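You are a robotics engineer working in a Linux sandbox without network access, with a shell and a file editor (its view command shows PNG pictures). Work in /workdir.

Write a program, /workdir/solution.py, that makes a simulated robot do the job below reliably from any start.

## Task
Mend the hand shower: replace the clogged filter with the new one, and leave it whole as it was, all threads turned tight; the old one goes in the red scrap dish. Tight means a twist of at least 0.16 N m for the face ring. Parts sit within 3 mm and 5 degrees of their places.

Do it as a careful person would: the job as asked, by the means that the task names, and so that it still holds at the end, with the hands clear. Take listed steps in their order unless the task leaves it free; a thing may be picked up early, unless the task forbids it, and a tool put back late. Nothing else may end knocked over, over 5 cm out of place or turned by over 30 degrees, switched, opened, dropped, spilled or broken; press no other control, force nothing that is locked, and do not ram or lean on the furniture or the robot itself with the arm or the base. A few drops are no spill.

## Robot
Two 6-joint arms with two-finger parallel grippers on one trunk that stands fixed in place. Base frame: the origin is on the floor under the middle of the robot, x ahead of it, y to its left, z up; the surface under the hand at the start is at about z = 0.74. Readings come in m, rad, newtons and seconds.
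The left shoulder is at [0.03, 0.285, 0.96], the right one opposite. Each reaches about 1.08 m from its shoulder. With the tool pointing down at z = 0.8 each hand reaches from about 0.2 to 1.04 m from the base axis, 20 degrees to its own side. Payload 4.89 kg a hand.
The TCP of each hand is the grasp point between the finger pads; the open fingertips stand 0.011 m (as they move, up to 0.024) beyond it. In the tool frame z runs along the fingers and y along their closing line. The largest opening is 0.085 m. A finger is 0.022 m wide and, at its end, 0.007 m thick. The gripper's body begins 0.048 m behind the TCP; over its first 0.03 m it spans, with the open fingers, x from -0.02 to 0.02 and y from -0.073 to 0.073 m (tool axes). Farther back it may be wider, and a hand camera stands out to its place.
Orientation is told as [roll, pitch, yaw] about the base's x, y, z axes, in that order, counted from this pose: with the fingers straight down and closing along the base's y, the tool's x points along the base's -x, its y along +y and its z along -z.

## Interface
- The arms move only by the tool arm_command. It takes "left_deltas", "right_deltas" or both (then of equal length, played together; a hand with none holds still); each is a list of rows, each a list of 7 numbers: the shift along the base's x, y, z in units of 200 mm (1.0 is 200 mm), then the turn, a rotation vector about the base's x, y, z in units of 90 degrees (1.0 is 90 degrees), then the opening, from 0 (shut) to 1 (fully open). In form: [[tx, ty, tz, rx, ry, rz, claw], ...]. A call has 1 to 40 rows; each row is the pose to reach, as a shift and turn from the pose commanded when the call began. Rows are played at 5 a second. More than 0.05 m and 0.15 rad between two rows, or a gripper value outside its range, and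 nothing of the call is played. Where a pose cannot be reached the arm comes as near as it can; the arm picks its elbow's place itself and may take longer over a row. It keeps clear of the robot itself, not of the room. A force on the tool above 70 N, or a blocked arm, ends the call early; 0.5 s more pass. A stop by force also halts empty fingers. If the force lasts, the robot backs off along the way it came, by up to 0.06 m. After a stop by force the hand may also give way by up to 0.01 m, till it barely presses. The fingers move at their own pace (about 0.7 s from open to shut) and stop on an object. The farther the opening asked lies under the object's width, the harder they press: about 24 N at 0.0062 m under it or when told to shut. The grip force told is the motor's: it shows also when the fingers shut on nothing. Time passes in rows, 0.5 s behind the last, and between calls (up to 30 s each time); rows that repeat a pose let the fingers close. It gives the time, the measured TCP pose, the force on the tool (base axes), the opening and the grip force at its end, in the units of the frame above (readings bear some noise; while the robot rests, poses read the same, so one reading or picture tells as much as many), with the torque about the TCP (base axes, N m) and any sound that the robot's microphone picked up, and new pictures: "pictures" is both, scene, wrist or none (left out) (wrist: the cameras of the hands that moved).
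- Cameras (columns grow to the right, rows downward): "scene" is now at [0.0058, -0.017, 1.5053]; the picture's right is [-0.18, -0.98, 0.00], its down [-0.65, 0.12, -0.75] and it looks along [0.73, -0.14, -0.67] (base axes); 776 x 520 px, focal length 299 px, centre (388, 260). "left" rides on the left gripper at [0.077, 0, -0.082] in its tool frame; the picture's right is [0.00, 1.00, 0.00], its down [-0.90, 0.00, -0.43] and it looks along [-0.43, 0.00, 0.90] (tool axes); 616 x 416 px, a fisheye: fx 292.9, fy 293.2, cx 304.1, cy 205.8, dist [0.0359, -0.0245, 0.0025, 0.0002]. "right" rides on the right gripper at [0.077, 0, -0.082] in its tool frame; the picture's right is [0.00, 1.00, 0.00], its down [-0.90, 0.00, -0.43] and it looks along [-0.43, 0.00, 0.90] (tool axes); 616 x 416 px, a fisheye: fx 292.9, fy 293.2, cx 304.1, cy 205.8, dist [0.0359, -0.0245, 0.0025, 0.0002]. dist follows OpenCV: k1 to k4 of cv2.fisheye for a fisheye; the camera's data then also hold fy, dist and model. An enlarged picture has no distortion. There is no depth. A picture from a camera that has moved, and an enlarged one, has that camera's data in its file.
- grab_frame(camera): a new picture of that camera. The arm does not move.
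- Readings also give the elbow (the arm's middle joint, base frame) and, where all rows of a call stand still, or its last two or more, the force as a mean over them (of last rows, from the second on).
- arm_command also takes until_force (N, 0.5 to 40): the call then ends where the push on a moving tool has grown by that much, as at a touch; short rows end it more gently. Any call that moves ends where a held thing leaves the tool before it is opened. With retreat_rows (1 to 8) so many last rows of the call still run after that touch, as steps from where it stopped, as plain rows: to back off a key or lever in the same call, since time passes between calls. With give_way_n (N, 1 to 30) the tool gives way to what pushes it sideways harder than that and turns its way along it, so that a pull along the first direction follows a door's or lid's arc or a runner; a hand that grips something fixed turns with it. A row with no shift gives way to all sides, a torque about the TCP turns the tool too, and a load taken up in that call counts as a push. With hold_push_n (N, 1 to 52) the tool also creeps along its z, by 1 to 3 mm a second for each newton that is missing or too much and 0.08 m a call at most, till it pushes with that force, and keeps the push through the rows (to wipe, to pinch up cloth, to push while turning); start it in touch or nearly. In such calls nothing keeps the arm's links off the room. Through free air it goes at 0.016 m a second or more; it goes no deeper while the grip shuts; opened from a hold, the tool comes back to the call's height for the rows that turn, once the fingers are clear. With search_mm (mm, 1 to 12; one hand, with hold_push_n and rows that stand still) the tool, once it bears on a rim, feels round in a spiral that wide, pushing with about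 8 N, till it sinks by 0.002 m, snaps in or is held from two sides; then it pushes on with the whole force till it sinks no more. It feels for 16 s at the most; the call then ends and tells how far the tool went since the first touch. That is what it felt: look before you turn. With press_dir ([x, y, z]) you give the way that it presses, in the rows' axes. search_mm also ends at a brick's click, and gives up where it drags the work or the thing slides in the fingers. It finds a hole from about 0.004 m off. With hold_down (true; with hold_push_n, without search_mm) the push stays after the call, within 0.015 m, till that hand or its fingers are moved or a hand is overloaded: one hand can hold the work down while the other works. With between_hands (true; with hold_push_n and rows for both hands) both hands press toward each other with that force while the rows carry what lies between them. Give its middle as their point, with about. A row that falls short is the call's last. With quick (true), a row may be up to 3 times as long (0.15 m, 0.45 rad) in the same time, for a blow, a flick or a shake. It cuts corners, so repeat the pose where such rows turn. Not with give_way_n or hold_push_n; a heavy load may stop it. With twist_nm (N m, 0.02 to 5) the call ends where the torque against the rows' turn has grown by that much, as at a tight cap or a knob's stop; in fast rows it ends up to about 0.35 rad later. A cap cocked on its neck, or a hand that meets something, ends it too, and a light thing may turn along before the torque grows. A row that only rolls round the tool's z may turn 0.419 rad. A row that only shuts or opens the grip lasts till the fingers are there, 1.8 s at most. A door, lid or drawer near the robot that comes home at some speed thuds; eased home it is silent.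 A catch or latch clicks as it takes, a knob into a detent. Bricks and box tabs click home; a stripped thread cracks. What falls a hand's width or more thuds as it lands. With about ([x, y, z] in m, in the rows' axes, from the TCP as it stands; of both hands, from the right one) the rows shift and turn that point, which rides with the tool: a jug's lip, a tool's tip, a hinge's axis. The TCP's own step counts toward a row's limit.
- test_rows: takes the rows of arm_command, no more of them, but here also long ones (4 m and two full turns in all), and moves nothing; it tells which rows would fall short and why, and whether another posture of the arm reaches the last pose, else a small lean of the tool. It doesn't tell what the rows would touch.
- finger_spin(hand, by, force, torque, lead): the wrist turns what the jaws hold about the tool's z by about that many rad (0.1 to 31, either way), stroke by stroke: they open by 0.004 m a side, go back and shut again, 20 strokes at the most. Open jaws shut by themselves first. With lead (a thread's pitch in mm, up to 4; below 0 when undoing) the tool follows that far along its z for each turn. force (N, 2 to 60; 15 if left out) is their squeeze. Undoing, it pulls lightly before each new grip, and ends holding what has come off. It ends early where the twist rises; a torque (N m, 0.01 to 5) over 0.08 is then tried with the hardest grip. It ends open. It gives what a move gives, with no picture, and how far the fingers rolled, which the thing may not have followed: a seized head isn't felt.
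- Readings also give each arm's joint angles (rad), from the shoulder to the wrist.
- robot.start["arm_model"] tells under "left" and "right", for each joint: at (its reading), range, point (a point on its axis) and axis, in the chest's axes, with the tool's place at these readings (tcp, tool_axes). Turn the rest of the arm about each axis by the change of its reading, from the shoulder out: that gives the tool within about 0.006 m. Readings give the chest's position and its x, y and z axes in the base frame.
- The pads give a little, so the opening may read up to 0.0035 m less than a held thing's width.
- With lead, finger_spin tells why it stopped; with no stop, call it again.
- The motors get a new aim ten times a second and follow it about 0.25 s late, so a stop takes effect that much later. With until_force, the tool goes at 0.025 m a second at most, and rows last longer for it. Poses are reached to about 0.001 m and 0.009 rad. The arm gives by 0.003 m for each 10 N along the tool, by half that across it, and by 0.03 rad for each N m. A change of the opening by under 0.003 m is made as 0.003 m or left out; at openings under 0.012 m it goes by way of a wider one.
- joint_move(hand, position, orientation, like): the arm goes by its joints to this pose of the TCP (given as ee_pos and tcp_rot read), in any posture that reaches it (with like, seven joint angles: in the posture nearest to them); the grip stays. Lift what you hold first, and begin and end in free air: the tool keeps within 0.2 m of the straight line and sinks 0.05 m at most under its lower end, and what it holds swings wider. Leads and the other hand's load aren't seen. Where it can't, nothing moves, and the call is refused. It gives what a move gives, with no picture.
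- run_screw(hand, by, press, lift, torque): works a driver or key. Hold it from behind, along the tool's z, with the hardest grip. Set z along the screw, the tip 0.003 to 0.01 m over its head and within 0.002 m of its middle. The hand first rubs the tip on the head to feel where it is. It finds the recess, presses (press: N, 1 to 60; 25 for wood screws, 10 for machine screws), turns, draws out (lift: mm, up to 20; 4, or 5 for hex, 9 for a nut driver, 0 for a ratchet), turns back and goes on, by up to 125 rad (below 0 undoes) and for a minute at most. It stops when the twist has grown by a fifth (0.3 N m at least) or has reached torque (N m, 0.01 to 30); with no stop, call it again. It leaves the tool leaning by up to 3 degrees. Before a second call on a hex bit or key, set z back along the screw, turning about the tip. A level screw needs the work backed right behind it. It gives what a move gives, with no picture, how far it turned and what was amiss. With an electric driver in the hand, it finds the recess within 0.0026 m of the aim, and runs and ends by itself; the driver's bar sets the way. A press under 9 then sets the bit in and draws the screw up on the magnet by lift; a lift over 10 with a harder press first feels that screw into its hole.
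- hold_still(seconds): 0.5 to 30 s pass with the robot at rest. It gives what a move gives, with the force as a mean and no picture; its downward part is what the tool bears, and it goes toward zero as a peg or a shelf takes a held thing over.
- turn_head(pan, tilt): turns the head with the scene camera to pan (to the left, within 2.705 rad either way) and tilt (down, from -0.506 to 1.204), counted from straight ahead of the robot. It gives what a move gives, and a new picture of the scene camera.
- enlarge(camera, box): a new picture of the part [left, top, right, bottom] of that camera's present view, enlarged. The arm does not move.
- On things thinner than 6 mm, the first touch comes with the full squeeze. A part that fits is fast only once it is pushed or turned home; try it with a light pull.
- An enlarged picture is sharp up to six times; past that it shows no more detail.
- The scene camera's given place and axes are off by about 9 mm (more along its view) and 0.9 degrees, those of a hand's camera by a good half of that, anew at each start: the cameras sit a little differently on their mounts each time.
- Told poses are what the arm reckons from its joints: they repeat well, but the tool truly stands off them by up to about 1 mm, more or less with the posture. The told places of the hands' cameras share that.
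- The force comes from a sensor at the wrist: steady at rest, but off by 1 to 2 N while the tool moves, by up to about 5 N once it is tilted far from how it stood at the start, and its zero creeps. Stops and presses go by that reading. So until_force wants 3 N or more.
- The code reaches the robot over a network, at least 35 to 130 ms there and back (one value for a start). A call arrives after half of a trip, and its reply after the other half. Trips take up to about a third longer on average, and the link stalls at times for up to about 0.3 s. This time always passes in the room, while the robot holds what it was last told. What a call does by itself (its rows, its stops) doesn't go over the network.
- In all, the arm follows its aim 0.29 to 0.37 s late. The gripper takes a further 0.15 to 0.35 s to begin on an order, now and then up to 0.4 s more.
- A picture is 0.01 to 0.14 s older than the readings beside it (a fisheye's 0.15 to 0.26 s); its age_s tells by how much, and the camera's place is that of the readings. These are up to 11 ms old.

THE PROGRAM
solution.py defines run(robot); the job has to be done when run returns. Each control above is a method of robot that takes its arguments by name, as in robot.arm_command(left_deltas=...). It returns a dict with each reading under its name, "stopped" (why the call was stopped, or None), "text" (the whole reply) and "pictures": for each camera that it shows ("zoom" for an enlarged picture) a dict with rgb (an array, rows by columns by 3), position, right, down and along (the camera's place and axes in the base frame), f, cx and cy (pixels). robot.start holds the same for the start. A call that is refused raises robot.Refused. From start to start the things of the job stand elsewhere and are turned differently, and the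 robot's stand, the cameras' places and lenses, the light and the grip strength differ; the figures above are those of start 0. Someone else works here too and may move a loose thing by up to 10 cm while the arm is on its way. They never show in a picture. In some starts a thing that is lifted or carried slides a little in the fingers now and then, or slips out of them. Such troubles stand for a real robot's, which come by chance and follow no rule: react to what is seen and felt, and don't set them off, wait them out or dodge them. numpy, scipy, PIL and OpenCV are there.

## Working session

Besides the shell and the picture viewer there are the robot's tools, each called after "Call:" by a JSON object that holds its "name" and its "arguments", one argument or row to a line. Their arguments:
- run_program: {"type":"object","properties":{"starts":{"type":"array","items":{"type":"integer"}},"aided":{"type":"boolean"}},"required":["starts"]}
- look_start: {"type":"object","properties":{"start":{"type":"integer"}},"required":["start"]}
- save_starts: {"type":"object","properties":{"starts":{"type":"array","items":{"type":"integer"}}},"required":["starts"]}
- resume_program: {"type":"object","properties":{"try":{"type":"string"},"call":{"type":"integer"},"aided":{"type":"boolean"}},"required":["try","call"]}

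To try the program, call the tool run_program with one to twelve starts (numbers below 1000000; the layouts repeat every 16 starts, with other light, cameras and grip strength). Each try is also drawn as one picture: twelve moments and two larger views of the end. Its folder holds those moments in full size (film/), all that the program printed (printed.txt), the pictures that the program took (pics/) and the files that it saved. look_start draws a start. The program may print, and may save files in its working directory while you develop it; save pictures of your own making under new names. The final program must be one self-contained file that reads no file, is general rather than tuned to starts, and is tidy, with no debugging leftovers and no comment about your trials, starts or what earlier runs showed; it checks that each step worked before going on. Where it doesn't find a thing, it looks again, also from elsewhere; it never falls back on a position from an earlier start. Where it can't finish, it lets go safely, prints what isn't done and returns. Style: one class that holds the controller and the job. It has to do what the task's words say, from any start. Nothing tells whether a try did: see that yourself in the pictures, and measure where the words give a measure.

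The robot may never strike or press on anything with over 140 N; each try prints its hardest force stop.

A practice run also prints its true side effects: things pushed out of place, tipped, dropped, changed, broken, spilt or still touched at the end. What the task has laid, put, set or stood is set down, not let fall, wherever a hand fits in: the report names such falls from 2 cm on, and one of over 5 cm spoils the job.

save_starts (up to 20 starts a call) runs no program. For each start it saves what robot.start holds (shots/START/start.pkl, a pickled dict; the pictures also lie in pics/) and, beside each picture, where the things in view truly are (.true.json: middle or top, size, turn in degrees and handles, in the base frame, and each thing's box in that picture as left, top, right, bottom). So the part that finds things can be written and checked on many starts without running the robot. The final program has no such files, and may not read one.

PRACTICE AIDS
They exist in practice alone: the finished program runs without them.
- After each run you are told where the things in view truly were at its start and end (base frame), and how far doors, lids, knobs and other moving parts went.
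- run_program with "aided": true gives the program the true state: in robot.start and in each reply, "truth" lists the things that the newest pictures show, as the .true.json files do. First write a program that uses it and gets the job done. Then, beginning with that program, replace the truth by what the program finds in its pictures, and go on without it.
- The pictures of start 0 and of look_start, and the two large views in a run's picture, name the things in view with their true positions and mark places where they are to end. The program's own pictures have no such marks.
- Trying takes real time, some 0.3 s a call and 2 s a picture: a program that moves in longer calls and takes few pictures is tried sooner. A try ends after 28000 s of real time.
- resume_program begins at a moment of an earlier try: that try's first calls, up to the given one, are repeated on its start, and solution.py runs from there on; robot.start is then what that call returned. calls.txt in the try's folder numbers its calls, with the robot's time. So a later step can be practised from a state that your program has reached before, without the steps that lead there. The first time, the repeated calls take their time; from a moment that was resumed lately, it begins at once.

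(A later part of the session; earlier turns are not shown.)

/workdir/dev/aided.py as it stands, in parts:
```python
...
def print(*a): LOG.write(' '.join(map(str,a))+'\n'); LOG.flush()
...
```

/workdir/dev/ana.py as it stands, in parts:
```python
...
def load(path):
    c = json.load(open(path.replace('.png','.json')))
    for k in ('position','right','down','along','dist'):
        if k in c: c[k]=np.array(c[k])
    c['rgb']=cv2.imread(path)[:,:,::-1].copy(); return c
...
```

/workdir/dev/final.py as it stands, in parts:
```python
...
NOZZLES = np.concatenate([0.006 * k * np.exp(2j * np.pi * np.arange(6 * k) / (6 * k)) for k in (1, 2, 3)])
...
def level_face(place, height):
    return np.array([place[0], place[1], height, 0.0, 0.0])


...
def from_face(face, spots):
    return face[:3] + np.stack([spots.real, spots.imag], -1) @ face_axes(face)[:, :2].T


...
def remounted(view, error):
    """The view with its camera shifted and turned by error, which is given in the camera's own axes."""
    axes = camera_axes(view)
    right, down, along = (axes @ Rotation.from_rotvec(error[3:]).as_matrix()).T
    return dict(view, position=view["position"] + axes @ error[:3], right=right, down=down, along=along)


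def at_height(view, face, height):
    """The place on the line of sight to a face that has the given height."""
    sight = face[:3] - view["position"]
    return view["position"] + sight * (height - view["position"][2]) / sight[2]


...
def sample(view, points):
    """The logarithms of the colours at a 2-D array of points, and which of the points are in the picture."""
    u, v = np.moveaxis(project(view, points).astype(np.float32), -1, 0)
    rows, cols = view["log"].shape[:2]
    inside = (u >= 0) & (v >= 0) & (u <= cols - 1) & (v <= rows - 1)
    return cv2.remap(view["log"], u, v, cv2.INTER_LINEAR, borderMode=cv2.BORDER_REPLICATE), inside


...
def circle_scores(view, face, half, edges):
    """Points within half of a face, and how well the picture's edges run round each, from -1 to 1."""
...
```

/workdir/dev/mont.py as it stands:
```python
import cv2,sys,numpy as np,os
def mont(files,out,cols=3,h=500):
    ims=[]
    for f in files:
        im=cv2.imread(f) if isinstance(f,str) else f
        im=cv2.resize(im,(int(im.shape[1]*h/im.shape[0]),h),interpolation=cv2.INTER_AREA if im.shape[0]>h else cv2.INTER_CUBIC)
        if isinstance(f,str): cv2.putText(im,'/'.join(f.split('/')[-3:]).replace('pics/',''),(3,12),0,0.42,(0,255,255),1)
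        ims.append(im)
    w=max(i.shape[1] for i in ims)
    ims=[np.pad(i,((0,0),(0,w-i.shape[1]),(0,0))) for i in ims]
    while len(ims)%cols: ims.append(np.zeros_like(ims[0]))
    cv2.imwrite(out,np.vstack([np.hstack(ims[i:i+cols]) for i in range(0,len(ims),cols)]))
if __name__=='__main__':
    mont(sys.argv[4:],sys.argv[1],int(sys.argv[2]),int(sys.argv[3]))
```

View /tmp/m.png

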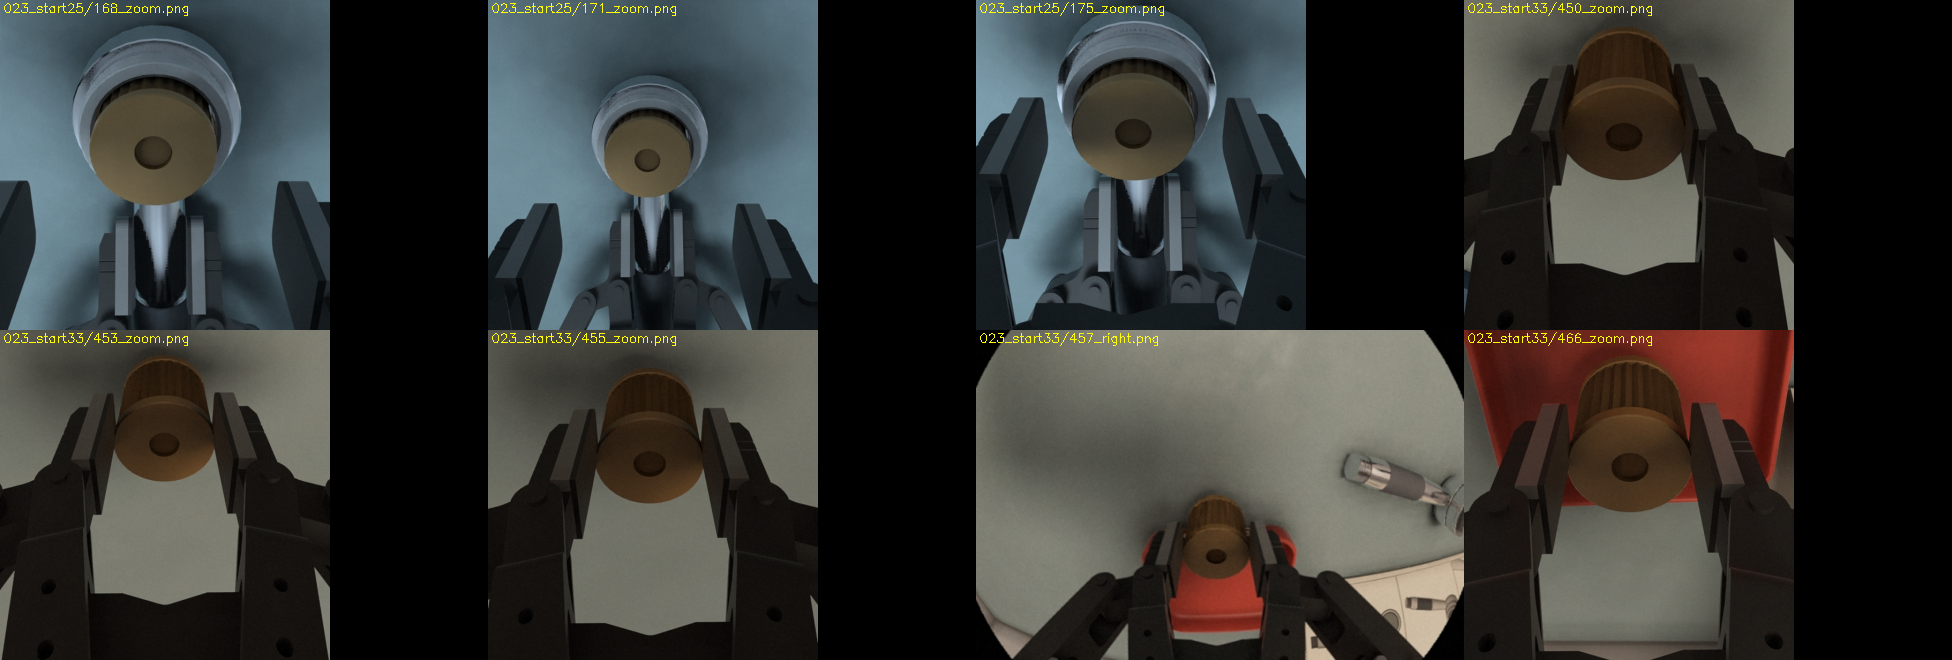

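```bash
cd /workdir && python - <<'EOF'
import json,glob,sys
f=sorted(glob.glob('shots/1/pics/*scene*.true.json')+glob.glob('shots/1/*scene*.true.json'))[0]
for t in (lambda d: d if isinstance(d,list) else d.get('things',d))(json.load(open(f))): print(str(t)[:260])
EOF
cat dev/ana.py | head -40
```

```text
{'name': 'hand shower', 'centre': [0.9, -0.205, 0.758], 'size': [0.204, 0.058, 0.036], 'yaw': -101.0, 'tilt': 0, 'foot_top_z': [0.74, 0.776], 'box': [406, 269, 470, 279]}
{'name': 'new filter', 'centre': [0.867, 0.064, 0.765], 'size': [0.04, 0.04, 0.04], 'yaw': 23.0, 'tilt': 0, 'foot_top_z': [0.745, 0.785], 'box': [347, 272, 361, 290]}
{'name': 'spray plate', 'centre': [0.914, -0.135, 0.784], 'size': [0.052, 0.051, 0.017], 'yaw': -101.0, 'tilt': 0, 'foot_top_z': [0.776, 0.793], 'box': [409, 257, 423, 268]}
{'name': 'face ring', 'centre': [0.914, -0.135, 0.775], 'size': [0.059, 0.059, 0.017], 'yaw': -101.0, 'tilt': 0, 'foot_top_z': [0.766, 0.783], 'box': [407, 260, 425, 274]}
{'name': 'red scrap dish', 'top': [0.923, -0.407, 0.744], 'size': [0.116, 0.116], 'yaw': -84.0}
{'name': 'spares tray', 'centre': [0.855, 0.095, 0.745], 'size': [0.2, 0.2, 0.011], 'yaw': -90.0, 'tilt': 0, 'foot_top_z': [0.74, 0.751], 'box': [309, 265, 378, 314]}
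{'name': 'wash tub', 'centre': [0.84, 0.47, 0.785], 'size': [0.32, 0.25, 0.09], 'yaw': -90.0, 'tilt': 0, 'foot_top_z': [0.74, 0.83], 'box': [139, 250, 279, 332]}
{'name': 'blue pyjama top', 'centre': [0.843, 0.479, 0.776], 'corners': [[0.942, 0.444, 0.746], [0.772, 0.579, 0.748], [0.742, 0.53, 0.748], [0.89, 0.362, 0.752]], 'top_z': 0.855, 'own_corners': [[0.764, 0.475, 0.745], [0.836, 0.483, 0.745], [0.892, 0.381, 0.7
import sys; sys.path.insert(0,'/workdir/dev')
from base import *
from mont import mont
def load(path):
    c = json.load(open(path.replace('.png','.json')))
    for k in ('position','right','down','along','dist'):
        if k in c: c[k]=np.array(c[k])
    c['rgb']=cv2.imread(path)[:,:,::-1].copy(); return c
def ortho(c, centre, half, res):
    hx,hy=(half,half) if np.isscalar(half) else half
    xs=np.arange(-hx,hx+1e-9,res); ys=np.arange(-hy,hy+1e-9,res)
    P=np.stack(np.broadcast_arrays(centre[0]-xs[:,None],centre[1]-ys[None,:],centre[2]),-1)
    u=project(c,P).astype(np.float32)
    return cv2.remap(c['rgb'],u[...,0],u[...,1],cv2.INTER_LINEAR)
import glob,re
def shots(pattern='runs/01[567]_*'):
    out={}
    for r in sorted(glob.glob(pattern)):
        if not os.path.exists(r+'/shots.pkl'): continue
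        out[int(r.split('start')[1])]=pickle.load(open(r+'/shots.pkl','rb'))
    return dict(sorted(out.items()))
import os
def view(sh):
    v=dict(sh['view']); v['rgb']=cv2.imdecode(v['rgb'],1); return v
```

```bash
cd /workdir && grep -h -o '"name": "red scrap dish"[^}]*' -r shots --include=*.true.json | grep centre | head -3; python - <<'EOF'
import json,glob
seen=set()
for f in glob.glob('shots/*/pics/*.true.json')+glob.glob('shots/*/*.true.json'):
    d=json.load(open(f)); d=d if isinstance(d,list) else d.get('things',d)
    for t in d:
        if 'dish' in t['name'] and 'centre' in t: seen.add((tuple(t['size']),tuple(t['foot_top_z'])))
print(seen)
EOF
grep -E "^(16[1-9]|1[7-9][0-9]|2[0-5][0-9]) " runs/023_start33/log.txt | grep -E "[><]|=" | cut -c1-110 | head -120
```

```text
"name": "red scrap dish", "centre": [0.882, -0.355, 0.752], "size": [0.13, 0.13, 0.025], "yaw": -107.0, "tilt": 0, "foot_top_z": [0.74, 0.765], "box": [449, 220, 488, 251]
"name": "red scrap dish", "centre": [0.882, -0.355, 0.752], "size": [0.13, 0.13, 0.025], "yaw": -107.0, "tilt": 0, "foot_top_z": [0.74, 0.765], "box": [213, 297, 305, 366]
"name": "red scrap dish", "centre": [0.882, -0.355, 0.752], "size": [0.13, 0.13, 0.025], "yaw": -107.0, "tilt": 0, "foot_top_z": [0.74, 0.765], "box": [39, 281, 97, 341]
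{((0.13, 0.13, 0.025), (0.74, 0.765))}
161  = find_part filter cup [ 0.6307 -0.0472  0.7763  0.0017 -0.002 ]
161 > put_on new filter
161  > hold_shower (0.0720,0.9200)
161  > pick left new filter
161   > approach left new filter
165    = find_part new filter None
166    = find_part new filter [ 0.6313 -0.0524  0.782  -0.      0.    ]
168    = find_part new filter None
168    = find_part new filter None
169    = find_part new filter None
170    = find_part new filter None
171    = find_part new filter None
172    = find_part new filter None
173    = find_part new filter None
179    = find_part new filter None
180    = find_part new filter [ 0.6314 -0.0524  0.782  -0.     -0.    ]
182    = find_part new filter [ 0.6323 -0.0257  0.7832  0.0043  0.0697]
184    = find_part new filter [ 0.6307 -0.0446  0.7796 -0.0046 -0.0009]
186    = find_part new filter None
186    = find_part new filter None
187    = find_part new filter None
188    = find_part new filter None
189    = find_part new filter None
190    = find_part new filter None
191    = find_part new filter None
195    = find_part new filter None
198    = find_part new filter [ 0.6245 -0.0611  0.782   0.      0.    ]
200    = find_part new filter [ 0.6245 -0.0308  0.7862  0.0882  0.0317]
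202    = find_part new filter [ 0.6306 -0.0447  0.7796  0.0001  0.0004]
204    = find_part new filter None
204    = find_part new filter None
205    = find_part new filter None
208    = find_part new filter [ 0.8686  0.0634  0.782  -0.     -0.    ]
210    = find_part new filter [0.8665 0.065  0.7856 0.0022 0.0097]
210   < approach [0.8667 0.0649 0.785  0.     0.    ]
213   = find_part new filter [0.8666 0.0651 0.7848 0.0061 0.0147]
216  > set_aside new filter
216   > carry left [0.655 0.05 ]
217    > measure_held left
218     = find_part new filter [0.8668 0.0653 0.8027 0.0005 0.0016]
218    < measure_held True
219   > line_up left [0.655 0.05 ]
219    > measure_held left
220     = find_part new filter [0.6551 0.05   0.8022 0.0006 0.0014]
220    < measure_held True
222   < line_up True
222   > touch_down left 0.0221
224   < touch_down -0.0005
226  > hold_shower (0.0720,0.9200)
226   > move_shower [ 0.63 -0.05] -1.5708
226    > locate_shower
229     = find_part filter cup [ 0.6305 -0.0495  0.776  -0.     -0.    ]
229     = find_heading  -1.5707963267948966
233   > measure_head
236    = find_part filter cup [ 0.6301 -0.0472  0.7763  0.0036 -0.0018]
236  > pick left new filter
236   > approach left new filter
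239    = find_part new filter [0.6553 0.0501 0.78   0.0082 0.0031]
239   < approach [0.6553 0.0501 0.78   0.     0.    ]
242   = find_part new filter [ 0.6545  0.0499  0.7794  0.0117 -0.0022]
245  > carry left [ 0.6301 -0.0473]
246   > measure_held left
247    = find_part new filter [0.6539 0.0501 0.8258 0.0038 0.0006]
247   < measure_held True
248  > line_up left [ 0.6301 -0.0473]
248   > measure_held left
249    = find_part new filter [ 0.6293 -0.0474  0.8262  0.0033  0.0001]
249   < measure_held True
251  < line_up True
251  > touch_down left 0.0382
253  < touch_down -0.0005
257  = find_part new filter [ 0.6305 -0.0474  0.7879  0.0089  0.0012]
257 > put_on spray plate
257  > hold_shower (0.1250,0.8000)
```

```bash
cd /workdir && awk '/> lay_shower_back/{f=1} /> scrap_old/{f=0} f' runs/023_start31/log.txt | cut -c1-140 | grep -E " \. |<!"; sed -n 335,338p runs/023_start31/calls.txt
cat > solution.py <<'EOF'
import numpy as np
def run(robot):
    s=robot.start
    for k in ('right_joint angles','right_elbow','left_joint angles','left_ee_pos','right_ee_pos'): print(k,s[k])
    print([l[:200] for l in s['text'].split('\n') if l.strip() and not l.startswith(('left_','right_','chest','head','t:'))])
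    for d in ([0.01,0.006,0],[0.05,0.05,0],[-0.03,0.05,0],[0.1,0.1,-0.07]):
        r=robot.test_rows(right_deltas=[[d[0]/.2,d[1]/.2,d[2]/.2,0,0,0,0.7]])
        print(d,r['text'][:300])
EOF
```

```text
319  . l 558.0 [595.2, -46.6, 860.4] [0.0, -0.002, -1.569] F [-0.2, 0.4, 0.1] Tz -0.03 g 0.0747 
320  . l 561.1 [550.0, 320.2, 1050.1] [-0.005, 0.0, 0.009] F [-0.2, 0.1, 0.5] Tz -0.02 g 0.0852 
321   . r 562.6 [601.5, -175.9, 766.4] [0.007, 0.793, -1.522] F [1.1, 2.3, 0.7] Tz 0.19 g 0.0519 
322    . r 564.4 [601.3, -176.3, 860.0] [0.009, 0.79, -1.522] F [0.8, 2.4, 0.1] Tz 0.17 g 0.0519 
323    . r 566.7 [591.1, -101.9, 884.7] [-0.002, -0.011, -1.525] F [-0.1, 0.5, 0.6] Tz -0.01 g 0.0849 
325   . r 568.5 [591.4, -149.3, 810.6] [-0.005, -0.007, -1.51] F [-0.6, 0.4, 0.6] Tz 0.03 g 0.0549 
326   . r 571.2 [591.7, -149.2, 765.7] [-0.005, -0.009, -1.51] F [0.3, 0.4, 1.3] Tz 0.02 g 0.0549 
328   . r 573.1 [591.8, -149.2, 766.0] [-0.005, -0.009, -1.51] F [-0.4, 0.3, 1.9] Tz 0.02 g 0.0243 
329   . r 574.6 [591.7, -149.6, 796.8] [-0.003, -0.007, -1.508] F [0.1, -0.1, -1.1] Tz 0.01 g 0.0243 
330   . r 578.1 [890.6, -244.3, 796.5] [0.0, -0.009, -1.525] F [-0.8, 0.1, -1.6] Tz 0.02 g 0.0243 
331   . r 579.9 [890.9, -244.8, 774.0] [0.0, -0.009, -1.525] F [0.3, -0.2, -1.4] Tz 0.03 g 0.0243 
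332   . r 582.0 [891.2, -244.5, 765.9] [0.0, -0.007, -1.525] F [-0.1, 0.1, -0.2] Tz 0.03 g 0.0243 stopped in row 7 (right hand): the force o
333   . r 583.5 [891.3, -244.6, 766.0] [0.0, -0.009, -1.525] F [0.0, -0.1, 1.6] Tz 0.03 g 0.0525 
334    . r 585.2 [890.6, -244.8, 859.3] [0.0, -0.009, -1.525] F [-0.1, -0.2, 0.2] Tz 0.01 g 0.0525 
335    . r 586.8 [889.0, -197.0, 884.6] [0.0, -0.009, -1.525] F [0.7, 0.2, 0.9] Tz 0.0 g 0.0852 
335 586.8 s arm_command
336 586.9 s enlarge
337 591.6 s arm_command
338 591.7 s enlarge
```

Call:
{"name": "resume_program", "arguments": {
  "try": "023_start31",
  "call": 337
}}

```text
start 31: the program ran to its end; ended at 592 s after 4 calls; force stops 0; side effects: none; picture: runs/024_start31/film.png
truly, at the start (base frame, m): hand shower middle [0.895, -0.212, 0.758], turned -89.0 degrees; new filter middle [0.843, 0.111, 0.765], turned 19.0 degrees; spray plate middle [0.893, -0.14, 0.784], turned -89.0 degrees; face ring middle [0.893, -0.14, 0.775], turned -89.0 degrees; red scrap dish top [0.848, -0.443, 0.744], turned -115.0 degrees; red scrap dish middle [0.848, -0.443, 0.752], turned -115.0 degrees
truly, at the end (base frame, m): hand shower middle [0.89, -0.214, 0.758], turned -87.0 degrees; new filter middle [0.885, -0.142, 0.768], turned -52.0 degrees; spray plate middle [0.885, -0.142, 0.784], turned -88.0 degrees; face ring middle [0.886, -0.142, 0.775], turned -89.0 degrees; clogged filter middle [0.534, -0.006, 0.76], turned -89.0 degrees; red scrap dish top [0.848, -0.443, 0.744], turned -115.0 degrees; spares tray middle [0.855, 0.095, 0.745], turned -90.0 degrees; blue pyjama top middle [0.843, 0.479, 0.776], its own corners (two of the hem, then the upper outer ends) [[0.764, 0.475, 0.745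], [0.836, 0.483, 0.745], [0.892, 0.381, 0.745], [0.788, 0.556, 0.745]], the middle of its top edge [0.927, 0.456, 0.749], 20% lying open; wash tub middle [0.84, 0.47, 0.785], turned -90.0 degrees
right_joint angles [0.501, 0.473, 0.0, 1.749, 2.227, 1.569, -0.227]
right_elbow [0.226, -0.3209, 1.3382]
left_joint angles [-0.072, 0.002, 0.0, 1.808, 1.808, 1.567, -0.066]
left_ee_pos [0.5499, 0.3201, 1.05]
right_ee_pos [0.5279, -0.0104, 0.86]
["right joints allow a turn about the tool's z of: [3.142, -2.793]"]
[0.01, 0.006, 0] every row is in reach
[0.05, 0.05, 0] every row is in reach
[-0.03, 0.05, 0] every row is in reach
[0.1, 0.1, -0.07] every row is in reach
```

```bash
cd /workdir && grep -E " \. r |> (hold_shower|move_shower|put_on|take_off|tighten|unscrew)|<!" runs/023_start31/log.txt | cut -c1-200 | sed -n 1,75p; grep -E "^(1[6-9][0-9]|20[0-9]) " runs/023_start31/log.txt | grep -E "= find" | cut -c1-110
```

```text
2  . r 3.6 [549.6, -500.1, 1049.6] [0.002, -0.002, 0.0] F [-0.2, -0.1, -0.5] Tz 0.0 g 0.0852 
7 > unscrew_ring
7  > hold_shower (0.1250,0.8000)
7   > move_shower [ 0.63 -0.05] -1.5708
10     . r 11.5 [938.4, -182.1, 886.2] [0.003, -0.002, -1.549] F [-0.1, -0.2, 0.2] Tz -0.01 g 0.0852  right hand out of reach, approached as far as the arm can: row 18 (row 18: joint 3 at its end (1 i
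12     . r 13.4 [889.5, -197.0, 887.1] [0.0, -0.004, -1.513] F [0.9, 0.3, 0.6] Tz 0.0 g 0.0852 
14    . r 15.2 [890.7, -244.0, 811.7] [0.0, -0.002, -1.513] F [0.9, 0.1, 0.1] Tz 0.0 g 0.0552 
15    . r 17.9 [890.8, -243.9, 767.1] [0.0, -0.004, -1.513] F [0.4, 0.0, 0.5] Tz 0.02 g 0.0552 
17    . r 19.7 [890.9, -244.0, 767.4] [0.0, -0.004, -1.513] F [0.5, 0.4, 1.0] Tz -0.01 g 0.0243 
18    . r 21.4 [890.4, -244.5, 798.1] [0.002, -0.002, -1.511] F [0.5, 0.6, -2.9] Tz -0.01 g 0.0243 
19    . r 24.8 [622.7, -151.7, 798.3] [0.0, 0.0, -1.548] F [1.2, -0.3, -2.1] Tz 0.0 g 0.0243 
20    . r 26.5 [623.3, -152.0, 775.5] [0.002, 0.0, -1.548] F [0.4, 0.7, -1.9] Tz 0.03 g 0.0243 
21    . r 28.6 [623.2, -151.8, 767.5] [0.002, 0.0, -1.548] F [0.1, 0.4, -1.6] Tz -0.01 g 0.0243 stopped in row 7 (right hand): the force on the tool changed by as muc
22    . r 29.9 [623.2, -151.8, 767.6] [0.002, 0.0, -1.548] F [0.2, -0.2, 0.3] Tz 0.01 g 0.0525 
23     . r 31.7 [623.1, -151.7, 859.6] [0.002, 0.0, -1.548] F [0.8, -0.4, 0.0] Tz 0.01 g 0.0525 
24     . r 33.2 [623.0, -104.6, 884.7] [0.002, 0.0, -1.548] F [0.4, 0.0, -0.1] Tz 0.0 g 0.0852 
26    . r 37.2 [614.3, -55.7, 902.0] [0.002, -0.002, 0.018] F [0.9, 0.4, 0.3] Tz -0.01 g 0.0852 
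28    . r 39.0 [614.8, -55.5, 842.4] [0.002, -0.002, 0.018] F [-0.3, -0.5, 0.4] Tz 0.01 g 0.0852 
30    . r 41.7 [574.4, -25.2, 852.2] [0.002, 0.0, -0.778] F [0.0, 0.0, 0.2] Tz 0.0 g 0.0852 
32    . r 45.3 [655.1, -26.0, 872.1] [0.002, -0.002, -2.278] F [-0.2, 0.0, -0.4] Tz -0.01 g 0.0852 
34    . r 47.2 [614.6, -55.3, 842.4] [0.002, -0.002, -2.278] F [0.9, -0.3, 0.3] Tz 0.01 g 0.0852 
36    . r 49.9 [615.5, -55.2, 842.4] [0.002, -0.003, -1.55] F [0.7, 0.2, -0.1] Tz 0.01 g 0.0852 
38    . r 50.9 [615.1, -55.2, 860.1] [0.002, -0.003, -1.55] F [0.8, -0.3, 0.0] Tz 0.01 g 0.0852 
39    . r 52.5 [613.3, -103.5, 884.9] [0.005, 0.001, -1.515] F [0.7, 0.3, 0.3] Tz 0.02 g 0.0852 
41   . r 53.6 [613.3, -103.6, 885.0] [0.005, 0.001, -1.515] F [0.7, 0.2, 0.5] Tz 0.02 g 0.0852 
42   . r 55.6 [615.9, -178.3, 796.0] [0.028, 0.803, -1.504] F [1.5, 2.2, 0.1] Tz 0.25 g 0.0504 
43   . r 57.5 [616.0, -178.5, 766.3] [0.028, 0.8, -1.503] F [1.1, 2.0, -0.4] Tz 0.19 g 0.0504 
44   . r 59.2 [616.1, -178.5, 766.5] [0.026, 0.8, -1.504] F [1.7, 1.6, -0.2] Tz 0.18 g 0.0249 
103 > take_off face ring spray plate (0.1250,0.8000)
103  > hold_shower (0.1250,0.8000)
113 > take_off spray plate clogged filter (0.1250,0.8000)
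113  > hold_shower (0.1250,0.8000)
131 > take_off clogged filter filter cup (0.0720,0.9200)
131  > hold_shower (0.0720,0.9200)
132   . r 241.2 [616.0, -178.5, 766.4] [0.026, 0.799, -1.503] F [1.1, 2.3, 0.0] Tz 0.2 g 0.0519 
133   . r 242.1 [615.8, -178.3, 794.9] [0.026, 0.799, -1.505] F [1.0, 2.9, 0.3] Tz 0.16 g 0.0519 
134   . r 243.2 [605.0, -124.4, 795.3] [0.032, 0.916, -1.498] F [1.7, 2.6, 0.1] Tz 0.31 g 0.0489 
135   . r 245.2 [605.0, -124.4, 765.4] [0.031, 0.918, -1.499] F [1.2, 2.7, 0.5] Tz 0.25 g 0.0489 
136   . r 246.9 [605.1, -124.5, 765.5] [0.033, 0.918, -1.498] F [1.5, 2.8, 0.9] Tz 0.21 g 0.0237 
163 > put_on new filter
163  > hold_shower (0.0720,0.9200)
177  <! pick InterruptedError('the new filter is not between the fingers')
177 <! put_on InterruptedError('the new filter is not between the fingers')
177 > put_on new filter
177  > hold_shower (0.0720,0.9200)
201 > put_on spray plate
201  > hold_shower (0.1250,0.8000)
202   . r 332.1 [605.1, -124.4, 765.6] [0.033, 0.92, -1.498] F [1.0, 2.9, 0.6] Tz 0.22 g 0.0525 
203   . r 333.2 [605.1, -124.7, 796.8] [0.034, 0.918, -1.497] F [1.9, 2.8, -0.4] Tz 0.28 g 0.0525 
204   . r 334.4 [601.5, -176.0, 796.7] [0.028, 0.801, -1.505] F [1.9, 3.1, 0.7] Tz 0.3 g 0.0492 
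205   . r 336.3 [601.8, -176.1, 766.4] [0.027, 0.796, -1.504] F [1.7, 3.0, 0.3] Tz 0.26 g 0.0492 
206   . r 338.0 [601.9, -176.2, 766.5] [0.027, 0.796, -1.506] F [2.4, 2.7, 1.1] Tz 0.24 g 0.0243 
229 > put_on face ring
229  > hold_shower (0.1250,0.8000)
250 > tighten_ring
250  > hold_shower (0.1250,0.8000)
320  > move_shower [ 0.8942 -0.1424] -1.5359
321   . r 562.6 [601.5, -175.9, 766.4] [0.007, 0.793, -1.522] F [1.1, 2.3, 0.7] Tz 0.19 g 0.0519 
322    . r 564.4 [601.3, -176.3, 860.0] [0.009, 0.79, -1.522] F [0.8, 2.4, 0.1] Tz 0.17 g 0.0519 
323    . r 566.7 [591.1, -101.9, 884.7] [-0.002, -0.011, -1.525] F [-0.1, 0.5, 0.6] Tz -0.01 g 0.0849 
325   . r 568.5 [591.4, -149.3, 810.6] [-0.005, -0.007, -1.51] F [-0.6, 0.4, 0.6] Tz 0.03 g 0.0549 
326   . r 571.2 [591.7, -149.2, 765.7] [-0.005, -0.009, -1.51] F [0.3, 0.4, 1.3] Tz 0.02 g 0.0549 
328   . r 573.1 [591.8, -149.2, 766.0] [-0.005, -0.009, -1.51] F [-0.4, 0.3, 1.9] Tz 0.02 g 0.0243 
329   . r 574.6 [591.7, -149.6, 796.8] [-0.003, -0.007, -1.508] F [0.1, -0.1, -1.1] Tz 0.01 g 0.0243 
330   . r 578.1 [890.6, -244.3, 796.5] [0.0, -0.009, -1.525] F [-0.8, 0.1, -1.6] Tz 0.02 g 0.0243 
331   . r 579.9 [890.9, -244.8, 774.0] [0.0, -0.009, -1.525] F [0.3, -0.2, -1.4] Tz 0.03 g 0.0243 
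332   . r 582.0 [891.2, -244.5, 765.9] [0.0, -0.007, -1.525] F [-0.1, 0.1, -0.2] Tz 0.03 g 0.0243 stopped in row 7 (right hand): the force on the tool changed by as muc
333   . r 583.5 [891.3, -244.6, 766.0] [0.0, -0.009, -1.525] F [0.0, -0.1, 1.6] Tz 0.03 g 0.0525 
334    . r 585.2 [890.6, -244.8, 859.3] [0.0, -0.009, -1.525] F [-0.1, -0.2, 0.2] Tz 0.01 g 0.0525 
335    . r 586.8 [889.0, -197.0, 884.6] [0.0, -0.009, -1.525] F [0.7, 0.2, 0.9] Tz 0.0 g 0.0852 
337    . r 591.6 [527.7, -10.4, 859.9] [0.0, -0.007, 0.728] F [-0.3, -0.1, 0.9] Tz 0.01 g 0.0603 
339   . r 593.2 [525.8, -12.0, 817.1] [0.0, -0.005, 0.728] F [-0.2, 0.3, 1.1] Tz 0.02 g 0.0603 
340   . r 596.1 [526.1, -11.2, 774.4] [0.0, -0.007, 0.728] F [-0.6, 0.5, 2.1] Tz 0.01 g 0.0603 
342   . r 597.2 [525.0, -11.0, 774.5] [0.0, -0.007, 0.728] F [0.5, 0.6, 1.6] Tz 0.02 g 0.0603 
342  <! pick InterruptedError('the right hand fell short')
163  = find_part filter cup [ 0.6038 -0.046   0.7765  0.0035 -0.012 ]
167    = find_part new filter None
168    = find_part new filter None
169    = find_part new filter [ 0.895   0.1296  0.782   0.     -0.    ]
171    = find_part new filter None
172    = find_part new filter [0.843  0.1117 0.7858 0.0159 0.0154]
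174    = find_part new filter [0.8427 0.1118 0.7855 0.0026 0.0149]
177   = find_part new filter None
180    = find_part new filter None
181    = find_part new filter [ 0.8083  0.0509  0.7857 -0.0058 -0.0022]
183    = find_part new filter [0.8085 0.0502 0.7856 0.0041 0.0135]
186   = find_part new filter [0.8096 0.0497 0.784  0.003  0.0086]
191    = find_part new filter [0.8091 0.0496 0.8264 0.0029 0.0053]
193    = find_part new filter [ 0.6044 -0.046   0.827   0.0028 -0.0008]
201  = find_part new filter [ 0.6036 -0.0459  0.7881  0.0148 -0.0009]
208    = find_part new filter [ 0.5954 -0.0463  0.7884  0.0178 -0.0127]
```

```bash
cd /workdir && cat > dev/replay.py <<'EOF'
import sys,glob,re,json,cv2,numpy as np
sys.path.insert(0,'/workdir/dev')
import final as F
def load(path):
    c=json.load(open(path.replace('.png','.json')))
    for k in ('position','right','down','along','dist'):
        if k in c: c[k]=np.array(c[k])
    c['rgb']=cv2.imread(path)[:,:,::-1].copy(); c['log']=np.log(c['rgb'].astype(np.float32)+8); c['path']=path; return c
def nums(s): return np.array([float(x) for x in re.findall(r'-?\d+\.?\d*(?:e-?\d+)?',s)])
def events(run):
    """yields (call, camera, loader, context stack, part name, face or None)"""
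    d='/workdir/runs/'+run
    files=[f for f in sorted(glob.glob(d+'/pics/*.png'),key=lambda f:int(f.split('/')[-1].split('_')[0])) if '/000_' not in f]
    k=-1; mounts={}; stack=[]
    for l in open(d+'/log.txt'):
        w=l.split()
        if len(w)<2: continue
        if w[1]=='pic': k+=1; cam='scene' if w[3]=='None' else w[3]
        elif w[1]=='mount':
            for h,a in re.findall(r"'(\w+)': array\(\[([^\]]*)\]",l): mounts[h]=nums(a)
        elif w[1]=='>':
            depth=len(l[len(w[0])+1:])-len(l[len(w[0])+1:].lstrip()); stack=stack[:depth]+[w[2]]
        elif w[1]=='=' and w[2]=='find_part':
            depth=len(l[len(w[0])+1:])-len(l[len(w[0])+1:].lstrip())
            face=None if 'None' in l else nums(l[l.index('['):])
            yield int(w[0]),cam,(lambda f=files[k],m=mounts.get(cam,np.zeros(6)): F.remounted(load(f),m)),stack[:depth],w[3]+' '+w[4],face
def runs(): return [r.split('/')[-1] for r in sorted(glob.glob('/workdir/runs/0*_start*')) if glob.glob(r+'/log.txt') and int(r.split('/')[-1][:3])>=18]
EOF
cat > /tmp/c.py <<'EOF'
from replay import *
np.set_printoptions(precision=2,suppress=True,linewidth=200)
def table(view):
    P=F.from_face(F.level_face((0.62,0.0),F.TABLE),np.linspace(-.12,.12,20)[:,None]+1j*np.linspace(-.6,.6,80))
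    c,ins=F.sample(view,P); return np.median(c[ins],0),ins.mean()
for r in runs():
    T={c:table(load('/workdir/runs/%s/pics/000_%s.png'%(r,c))) for c in ('left','right','scene')}
    out={}
    for call,cam,get,st,name,face in events(r):
        if face is None or 'filter' not in name: continue
        v=get(); col=np.median(F.sample(v,F.from_face(face,np.outer(F.NOZZLES[6:18],[0.8,1.25])))[0],axis=(0,1))
        t=T[cam][0]; d=col-t
        out.setdefault((name.split()[0][:3],cam[0]),[]).append([col[0]-col[2],d[0]-d[2],d.mean()])
    print(r[4:],' '.join('%s%s raw %.2f..%.2f rel %.2f..%.2f |'%(k[0],k[1],*[f(np.array(a)[:,i]) for i in (0,1) for f in (min,max)]) for k,a in sorted(out.items()) if k[0]!='fil' and k!=('clo','s')), 'T',np.array([T[c][0][0]-T[c][0][2] for c in T]))
EOF
cd dev && PYTHONPATH=. python /tmp/c.py 2>&1 | sed 's/raw//g' | cut -c1-220
```

```text
Traceback (most recent call last):
  File "/tmp/c.py", line 1, in <module>
    from replay import *
  File "/workdir/dev/replay.py", line 1, in <module>
    import sys,glob,re,json,cv2,numpy as np
ModuleNotFoundError: No module named 'cv2'
```

```bash
cd /workdir && echo $PYTHONPATH; sed -i '1i import sys; sys.path.insert(0,"/workdir/dev")' /tmp/c.py && python /tmp/c.py 2>&1 | sed 's/raw//g' | cut -c1-220
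```

```text
start0 clol  0.54..0.64 rel 0.54..0.64 | clor  0.60..0.77 rel 0.59..0.75 | newl  0.01..0.09 rel 0.01..0.09 | news  0.08..0.08 rel 0.03..0.03 | T [0.   0.02 0.05]
start1 clol  0.62..0.71 rel 0.57..0.66 | clor  0.70..0.83 rel 0.62..0.75 | newl  0.10..0.13 rel 0.05..0.08 | news  0.06..0.06 rel 0.04..0.04 | T [0.05 0.07 0.02]
start2 clol  0.45..0.58 rel 0.54..0.66 | clor  0.51..0.67 rel 0.59..0.75 | newl  -0.04..-0.00 rel 0.05..0.09 | news  -0.03..-0.03 rel 0.09..0.09 | T [-0.09 -0.08 -0.12]
start3 clol  0.54..0.65 rel 0.54..0.65 | newl  0.05..0.08 rel 0.05..0.08 | news  0.02..0.05 rel 0.06..0.09 | T [-0.    0.04 -0.04]
start10 clol  0.53..0.65 rel 0.54..0.66 | clor  0.46..0.70 rel 0.48..0.73 | newl  0.05..0.06 rel 0.06..0.08 | news  -0.00..-0.00 rel 0.06..0.06 | T [-0.01 -0.02 -0.06]
start11 clol  0.57..0.65 rel 0.55..0.63 | clor  0.48..0.70 rel 0.52..0.73 | newl  0.07..0.10 rel 0.05..0.08 | news  0.00..0.00 rel 0.02..0.02 | T [ 0.02 -0.04 -0.02]
start12 clol  0.50..0.57 rel 0.55..0.63 | clor  0.52..0.72 rel 0.53..0.73 | newl  -0.01..0.01 rel 0.04..0.07 | news  -0.00..-0.00 rel -0.04..-0.04 | T [-0.06 -0.01  0.04]
start13 clol  0.54..0.69 rel 0.54..0.69 | clor  0.50..0.71 rel 0.56..0.76 | newl  0.04..0.06 rel 0.05..0.07 | news  0.04..0.04 rel 0.06..0.06 | T [-0.01 -0.05 -0.03]
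start2 clol  0.45..0.57 rel 0.54..0.66 | clor  0.42..0.66 rel 0.50..0.74 | newl  -0.03..-0.00 rel 0.06..0.09 | news  -0.03..-0.03 rel 0.09..0.09 | T [-0.09 -0.08 -0.12]
start3 clol  0.55..0.66 rel 0.55..0.67 | clor  0.55..0.79 rel 0.51..0.75 | newl  0.00..0.07 rel 0.00..0.07 | news  0.02..0.02 rel 0.06..0.06 | T [-0.    0.04 -0.04]
start4 clol  0.54..0.63 rel 0.55..0.64 | clor  0.48..0.67 rel 0.53..0.72 | newl  0.06..0.06 rel 0.07..0.07 | news  0.09..0.09 rel 0.06..0.06 | T [-0.01 -0.05  0.04]
start5 clol  0.50..0.62 rel 0.56..0.68 | clor  0.50..0.71 rel 0.52..0.73 | newl  -0.01..0.04 rel 0.05..0.10 | newr  0.06..0.06 rel 0.07..0.07 | news  0.03..0.07 rel 0.09..0.12 | T [-0.06 -0.02 -0.05]
start6 clol  0.53..0.64 rel 0.55..0.66 | clor  0.48..0.72 rel 0.49..0.73 | newl  0.04..0.08 rel 0.06..0.10 | news  0.04..0.04 rel 0.06..0.06 | T [-0.02 -0.02 -0.01]
start7 clol  0.56..0.69 rel 0.54..0.67 | clor  0.56..0.76 rel 0.55..0.75 | newl  0.06..0.09 rel 0.03..0.07 | news  0.30..0.33 rel 0.05..0.08 | T [0.02 0.01 0.25]
start8 clol  0.55..0.63 rel 0.56..0.63 | clor  0.56..0.77 rel 0.53..0.74 | newl  0.05..0.07 rel 0.06..0.08 | news  0.01..0.09 rel 0.03..0.11 | T [-0.01  0.02 -0.02]
start9 clol  0.54..0.66 rel 0.54..0.66 | clor  0.47..0.69 rel 0.52..0.74 | newl  0.05..0.11 rel 0.05..0.11 | news  0.00..0.01 rel 0.06..0.07 | T [ 0.   -0.05 -0.06]
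start20 clol  0.49..0.62 rel 0.53..0.65 | clor  0.44..0.70 rel 0.48..0.75 | newl  0.03..0.04 rel 0.06..0.07 | news  0.07..0.07 rel 0.06..0.06 | T [-0.04 -0.05  0.01]
start21 clol  0.49..0.63 rel 0.53..0.66 | clor  0.50..0.69 rel 0.55..0.75 | newl  0.02..0.03 rel 0.06..0.07 | news  0.01..0.01 rel 0.07..0.07 | T [-0.04 -0.06 -0.07]
start22 clol  0.43..0.54 rel 0.55..0.66 | clor  0.44..0.66 rel 0.52..0.73 | newl  -0.06..-0.05 rel 0.06..0.07 | news  0.00..0.00 rel 0.06..0.06 | T [-0.12 -0.08 -0.06]
start23 clol  0.41..0.52 rel 0.52..0.63 | clor  0.43..0.61 rel 0.54..0.72 | newl  -0.06..-0.05 rel 0.06..0.07 | news  0.01..0.01 rel 0.09..0.09 | T [-0.11 -0.11 -0.08]
start24 clol  0.51..0.61 rel 0.54..0.65 | clor  0.42..0.64 rel 0.51..0.73 | newl  0.02..0.03 rel 0.05..0.07 | news  0.01..0.01 rel 0.07..0.07 | T [-0.03 -0.09 -0.06]
start25 clol  0.36..0.37 rel 0.67..0.69 | T [-0.31 -0.11 -0.1 ]
start26 clol  0.47..0.59 rel 0.55..0.67 | clor  0.51..0.70 rel 0.57..0.76 | newl  -0.03..-0.01 rel 0.04..0.06 | news  0.07..0.07 rel 0.08..0.08 | T [-0.08 -0.06 -0.01]
start27 clol  0.48..0.64 rel 0.52..0.68 | clor  0.38..0.57 rel 0.54..0.73 | newl  0.01..0.03 rel 0.05..0.08 | news  0.03..0.03 rel 0.07..0.07 | T [-0.04 -0.16 -0.04]
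start30 clol  0.60..0.72 rel 0.53..0.66 | clor  0.52..0.75 rel 0.53..0.75 | newl  0.10..0.15 rel 0.03..0.08 | news  0.07..0.07 rel 0.05..0.05 | T [ 0.07 -0.01  0.02]
start31 clol  0.45..0.56 rel 0.54..0.65 | clor  0.45..0.58 rel 0.56..0.69 | newl  -0.03..0.01 rel 0.06..0.10 | news  -0.04..-0.04 rel 0.12..0.12 | T [-0.09 -0.11 -0.17]
start32 clol  0.54..0.66 rel 0.53..0.66 | clor  0.50..0.72 rel 0.53..0.74 | newl  0.06..0.08 rel 0.05..0.07 | news  0.03..0.03 rel 0.07..0.07 | T [ 0.01 -0.03 -0.04]
start33 clol  0.60..0.68 rel 0.55..0.63 | clor  0.66..0.84 rel 0.57..0.75 | newl  0.10..0.17 rel 0.06..0.13 | newr  0.19..0.19 rel 0.10..0.10 | news  0.05..0.11 rel 0.04..0.10 | T [0.05 0.09 0.01]
```

```bash
cd /workdir && cat > /tmp/c.py <<'EOF'
import sys; sys.path.insert(0,"/workdir/dev")
from replay import *
np.set_printoptions(precision=2,suppress=True,linewidth=200)
def table(view):
    P=F.from_face(F.level_face((0.62,0.0),F.TABLE),np.linspace(-.12,.12,20)[:,None]+1j*np.linspace(-.6,.6,80))
    c,ins=F.sample(view,P); return np.median(c[ins],0),ins.mean()
out={}; cover=[]; gr=[]
for r in runs():
    T={c:table(load('/workdir/runs/%s/pics/000_%s.png'%(r,c))) for c in ('left','right','scene')}
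    cover.append([T[c][1] for c in T]); gr.append([T[c][0][1]-T[c][0][0] for c in T])
    for call,cam,get,st,name,face in events(r):
        if face is None: continue
        v=get()
        if name=='filter cup': face=np.r_[F.at_height(v,face,0.78),0,0]
        if name=='face ring' and face[2]>0.77: continue
        cs=F.sample(v,F.from_face(face,np.outer(F.NOZZLES[6:18],[0.8,1.25])))[0]; col=np.median(cs,axis=(0,1))
        d=col-T[cam][0]
        ring=F.sample(v,F.from_face(F.level_face(face,F.TABLE),np.outer(F.NOZZLES[18:],[3.5,4])))
        sc=F.circle_scores(v,face,0.0005,F.FILTER_EDGES)[1].max()
        key=(name,cam[0]=='s', 'false' if name=='new filter' and abs(face[0]-.63)<.02 and abs(face[1]+.05)<.03 and face[2]<0.7865 else '')
        out.setdefault(key,[]).append([d.mean(),col.mean()-np.median(ring[0].mean(2)),cs.mean(2).std(),sc])
for k,a in sorted(out.items()):
    a=np.array(a); print(k,len(a),*[np.percentile(a[:,i],[0,5,50,95,100]) for i in range(4)])
print(np.min(cover,0),np.percentile(gr,[0,50,100]))
EOF
python /tmp/c.py
```

```text
('clogged filter', False, '') 351 [-1.42 -1.22 -0.9  -0.42 -0.09] [-0.83 -0.76 -0.47  0.19  0.45] [0.03 0.04 0.09 0.14 0.2 ] [0.56 0.74 0.87 0.96 0.96]
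('clogged filter', True, '') 1 [-0.16 -0.16 -0.16 -0.16 -0.16] [-0.16 -0.16 -0.16 -0.16 -0.16] [0.01 0.01 0.01 0.01 0.01] [0.87 0.87 0.87 0.87 0.87]
('face ring', False, '') 60 [-1.34 -1.25 -0.75 -0.5  -0.3 ] [-0.75 -0.65 -0.5  -0.39 -0.37] [0.09 0.15 0.26 0.48 0.49] [0.1  0.11 0.26 0.32 0.35]
('filter cup', False, '') 31 [-0.72 -0.67 -0.52 -0.34 -0.28] [-0.44 -0.23 -0.06  0.04  0.07] [0.38 0.53 0.61 0.68 0.7 ] [0.4  0.41 0.53 0.6  0.62]
('new filter', False, '') 217 [-0.67 -0.51 -0.2   0.27  0.46] [-0.22 -0.06  0.29  0.81  0.95] [0.   0.02 0.11 0.23 0.24] [0.61 0.69 0.8  0.9  0.92]
('new filter', False, 'false') 10 [-0.81 -0.7  -0.38 -0.27 -0.23] [-0.55 -0.44 -0.09  0.1   0.1 ] [0.25 0.3  0.46 0.55 0.56] [0.45 0.46 0.49 0.52 0.54]
('new filter', True, '') 27 [-0.35 -0.01  0.42  0.52  0.56] [-0.49 -0.01  0.79  0.83  0.85] [0.   0.   0.   0.41 0.57] [0.52 0.57 0.74 0.81 0.82]
('new filter', True, 'false') 6 [-0.61 -0.58 -0.46 -0.19 -0.13] [-0.53 -0.52 -0.47 -0.31 -0.27] [0.56 0.56 0.59 0.68 0.71] [0.45 0.46 0.48 0.49 0.49]
('spray plate', False, '') 470 [-0.94 -0.89 -0.56 -0.02  0.11] [-0.41 -0.32 -0.15  0.19  0.24] [0.01 0.05 0.1  0.16 0.32] [-0.24 -0.1  -0.06 -0.    0.12]
('spray plate', True, '') 28 [-0.03 -0.02  0.06  0.19  0.22] [0.05 0.05 0.07 0.09 0.09] [0.01 0.01 0.02 0.03 0.07] [-0.2  -0.17 -0.1  -0.05 -0.04]
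[0.8  0.64 1.  ] [-0.09  0.06  0.22]
```

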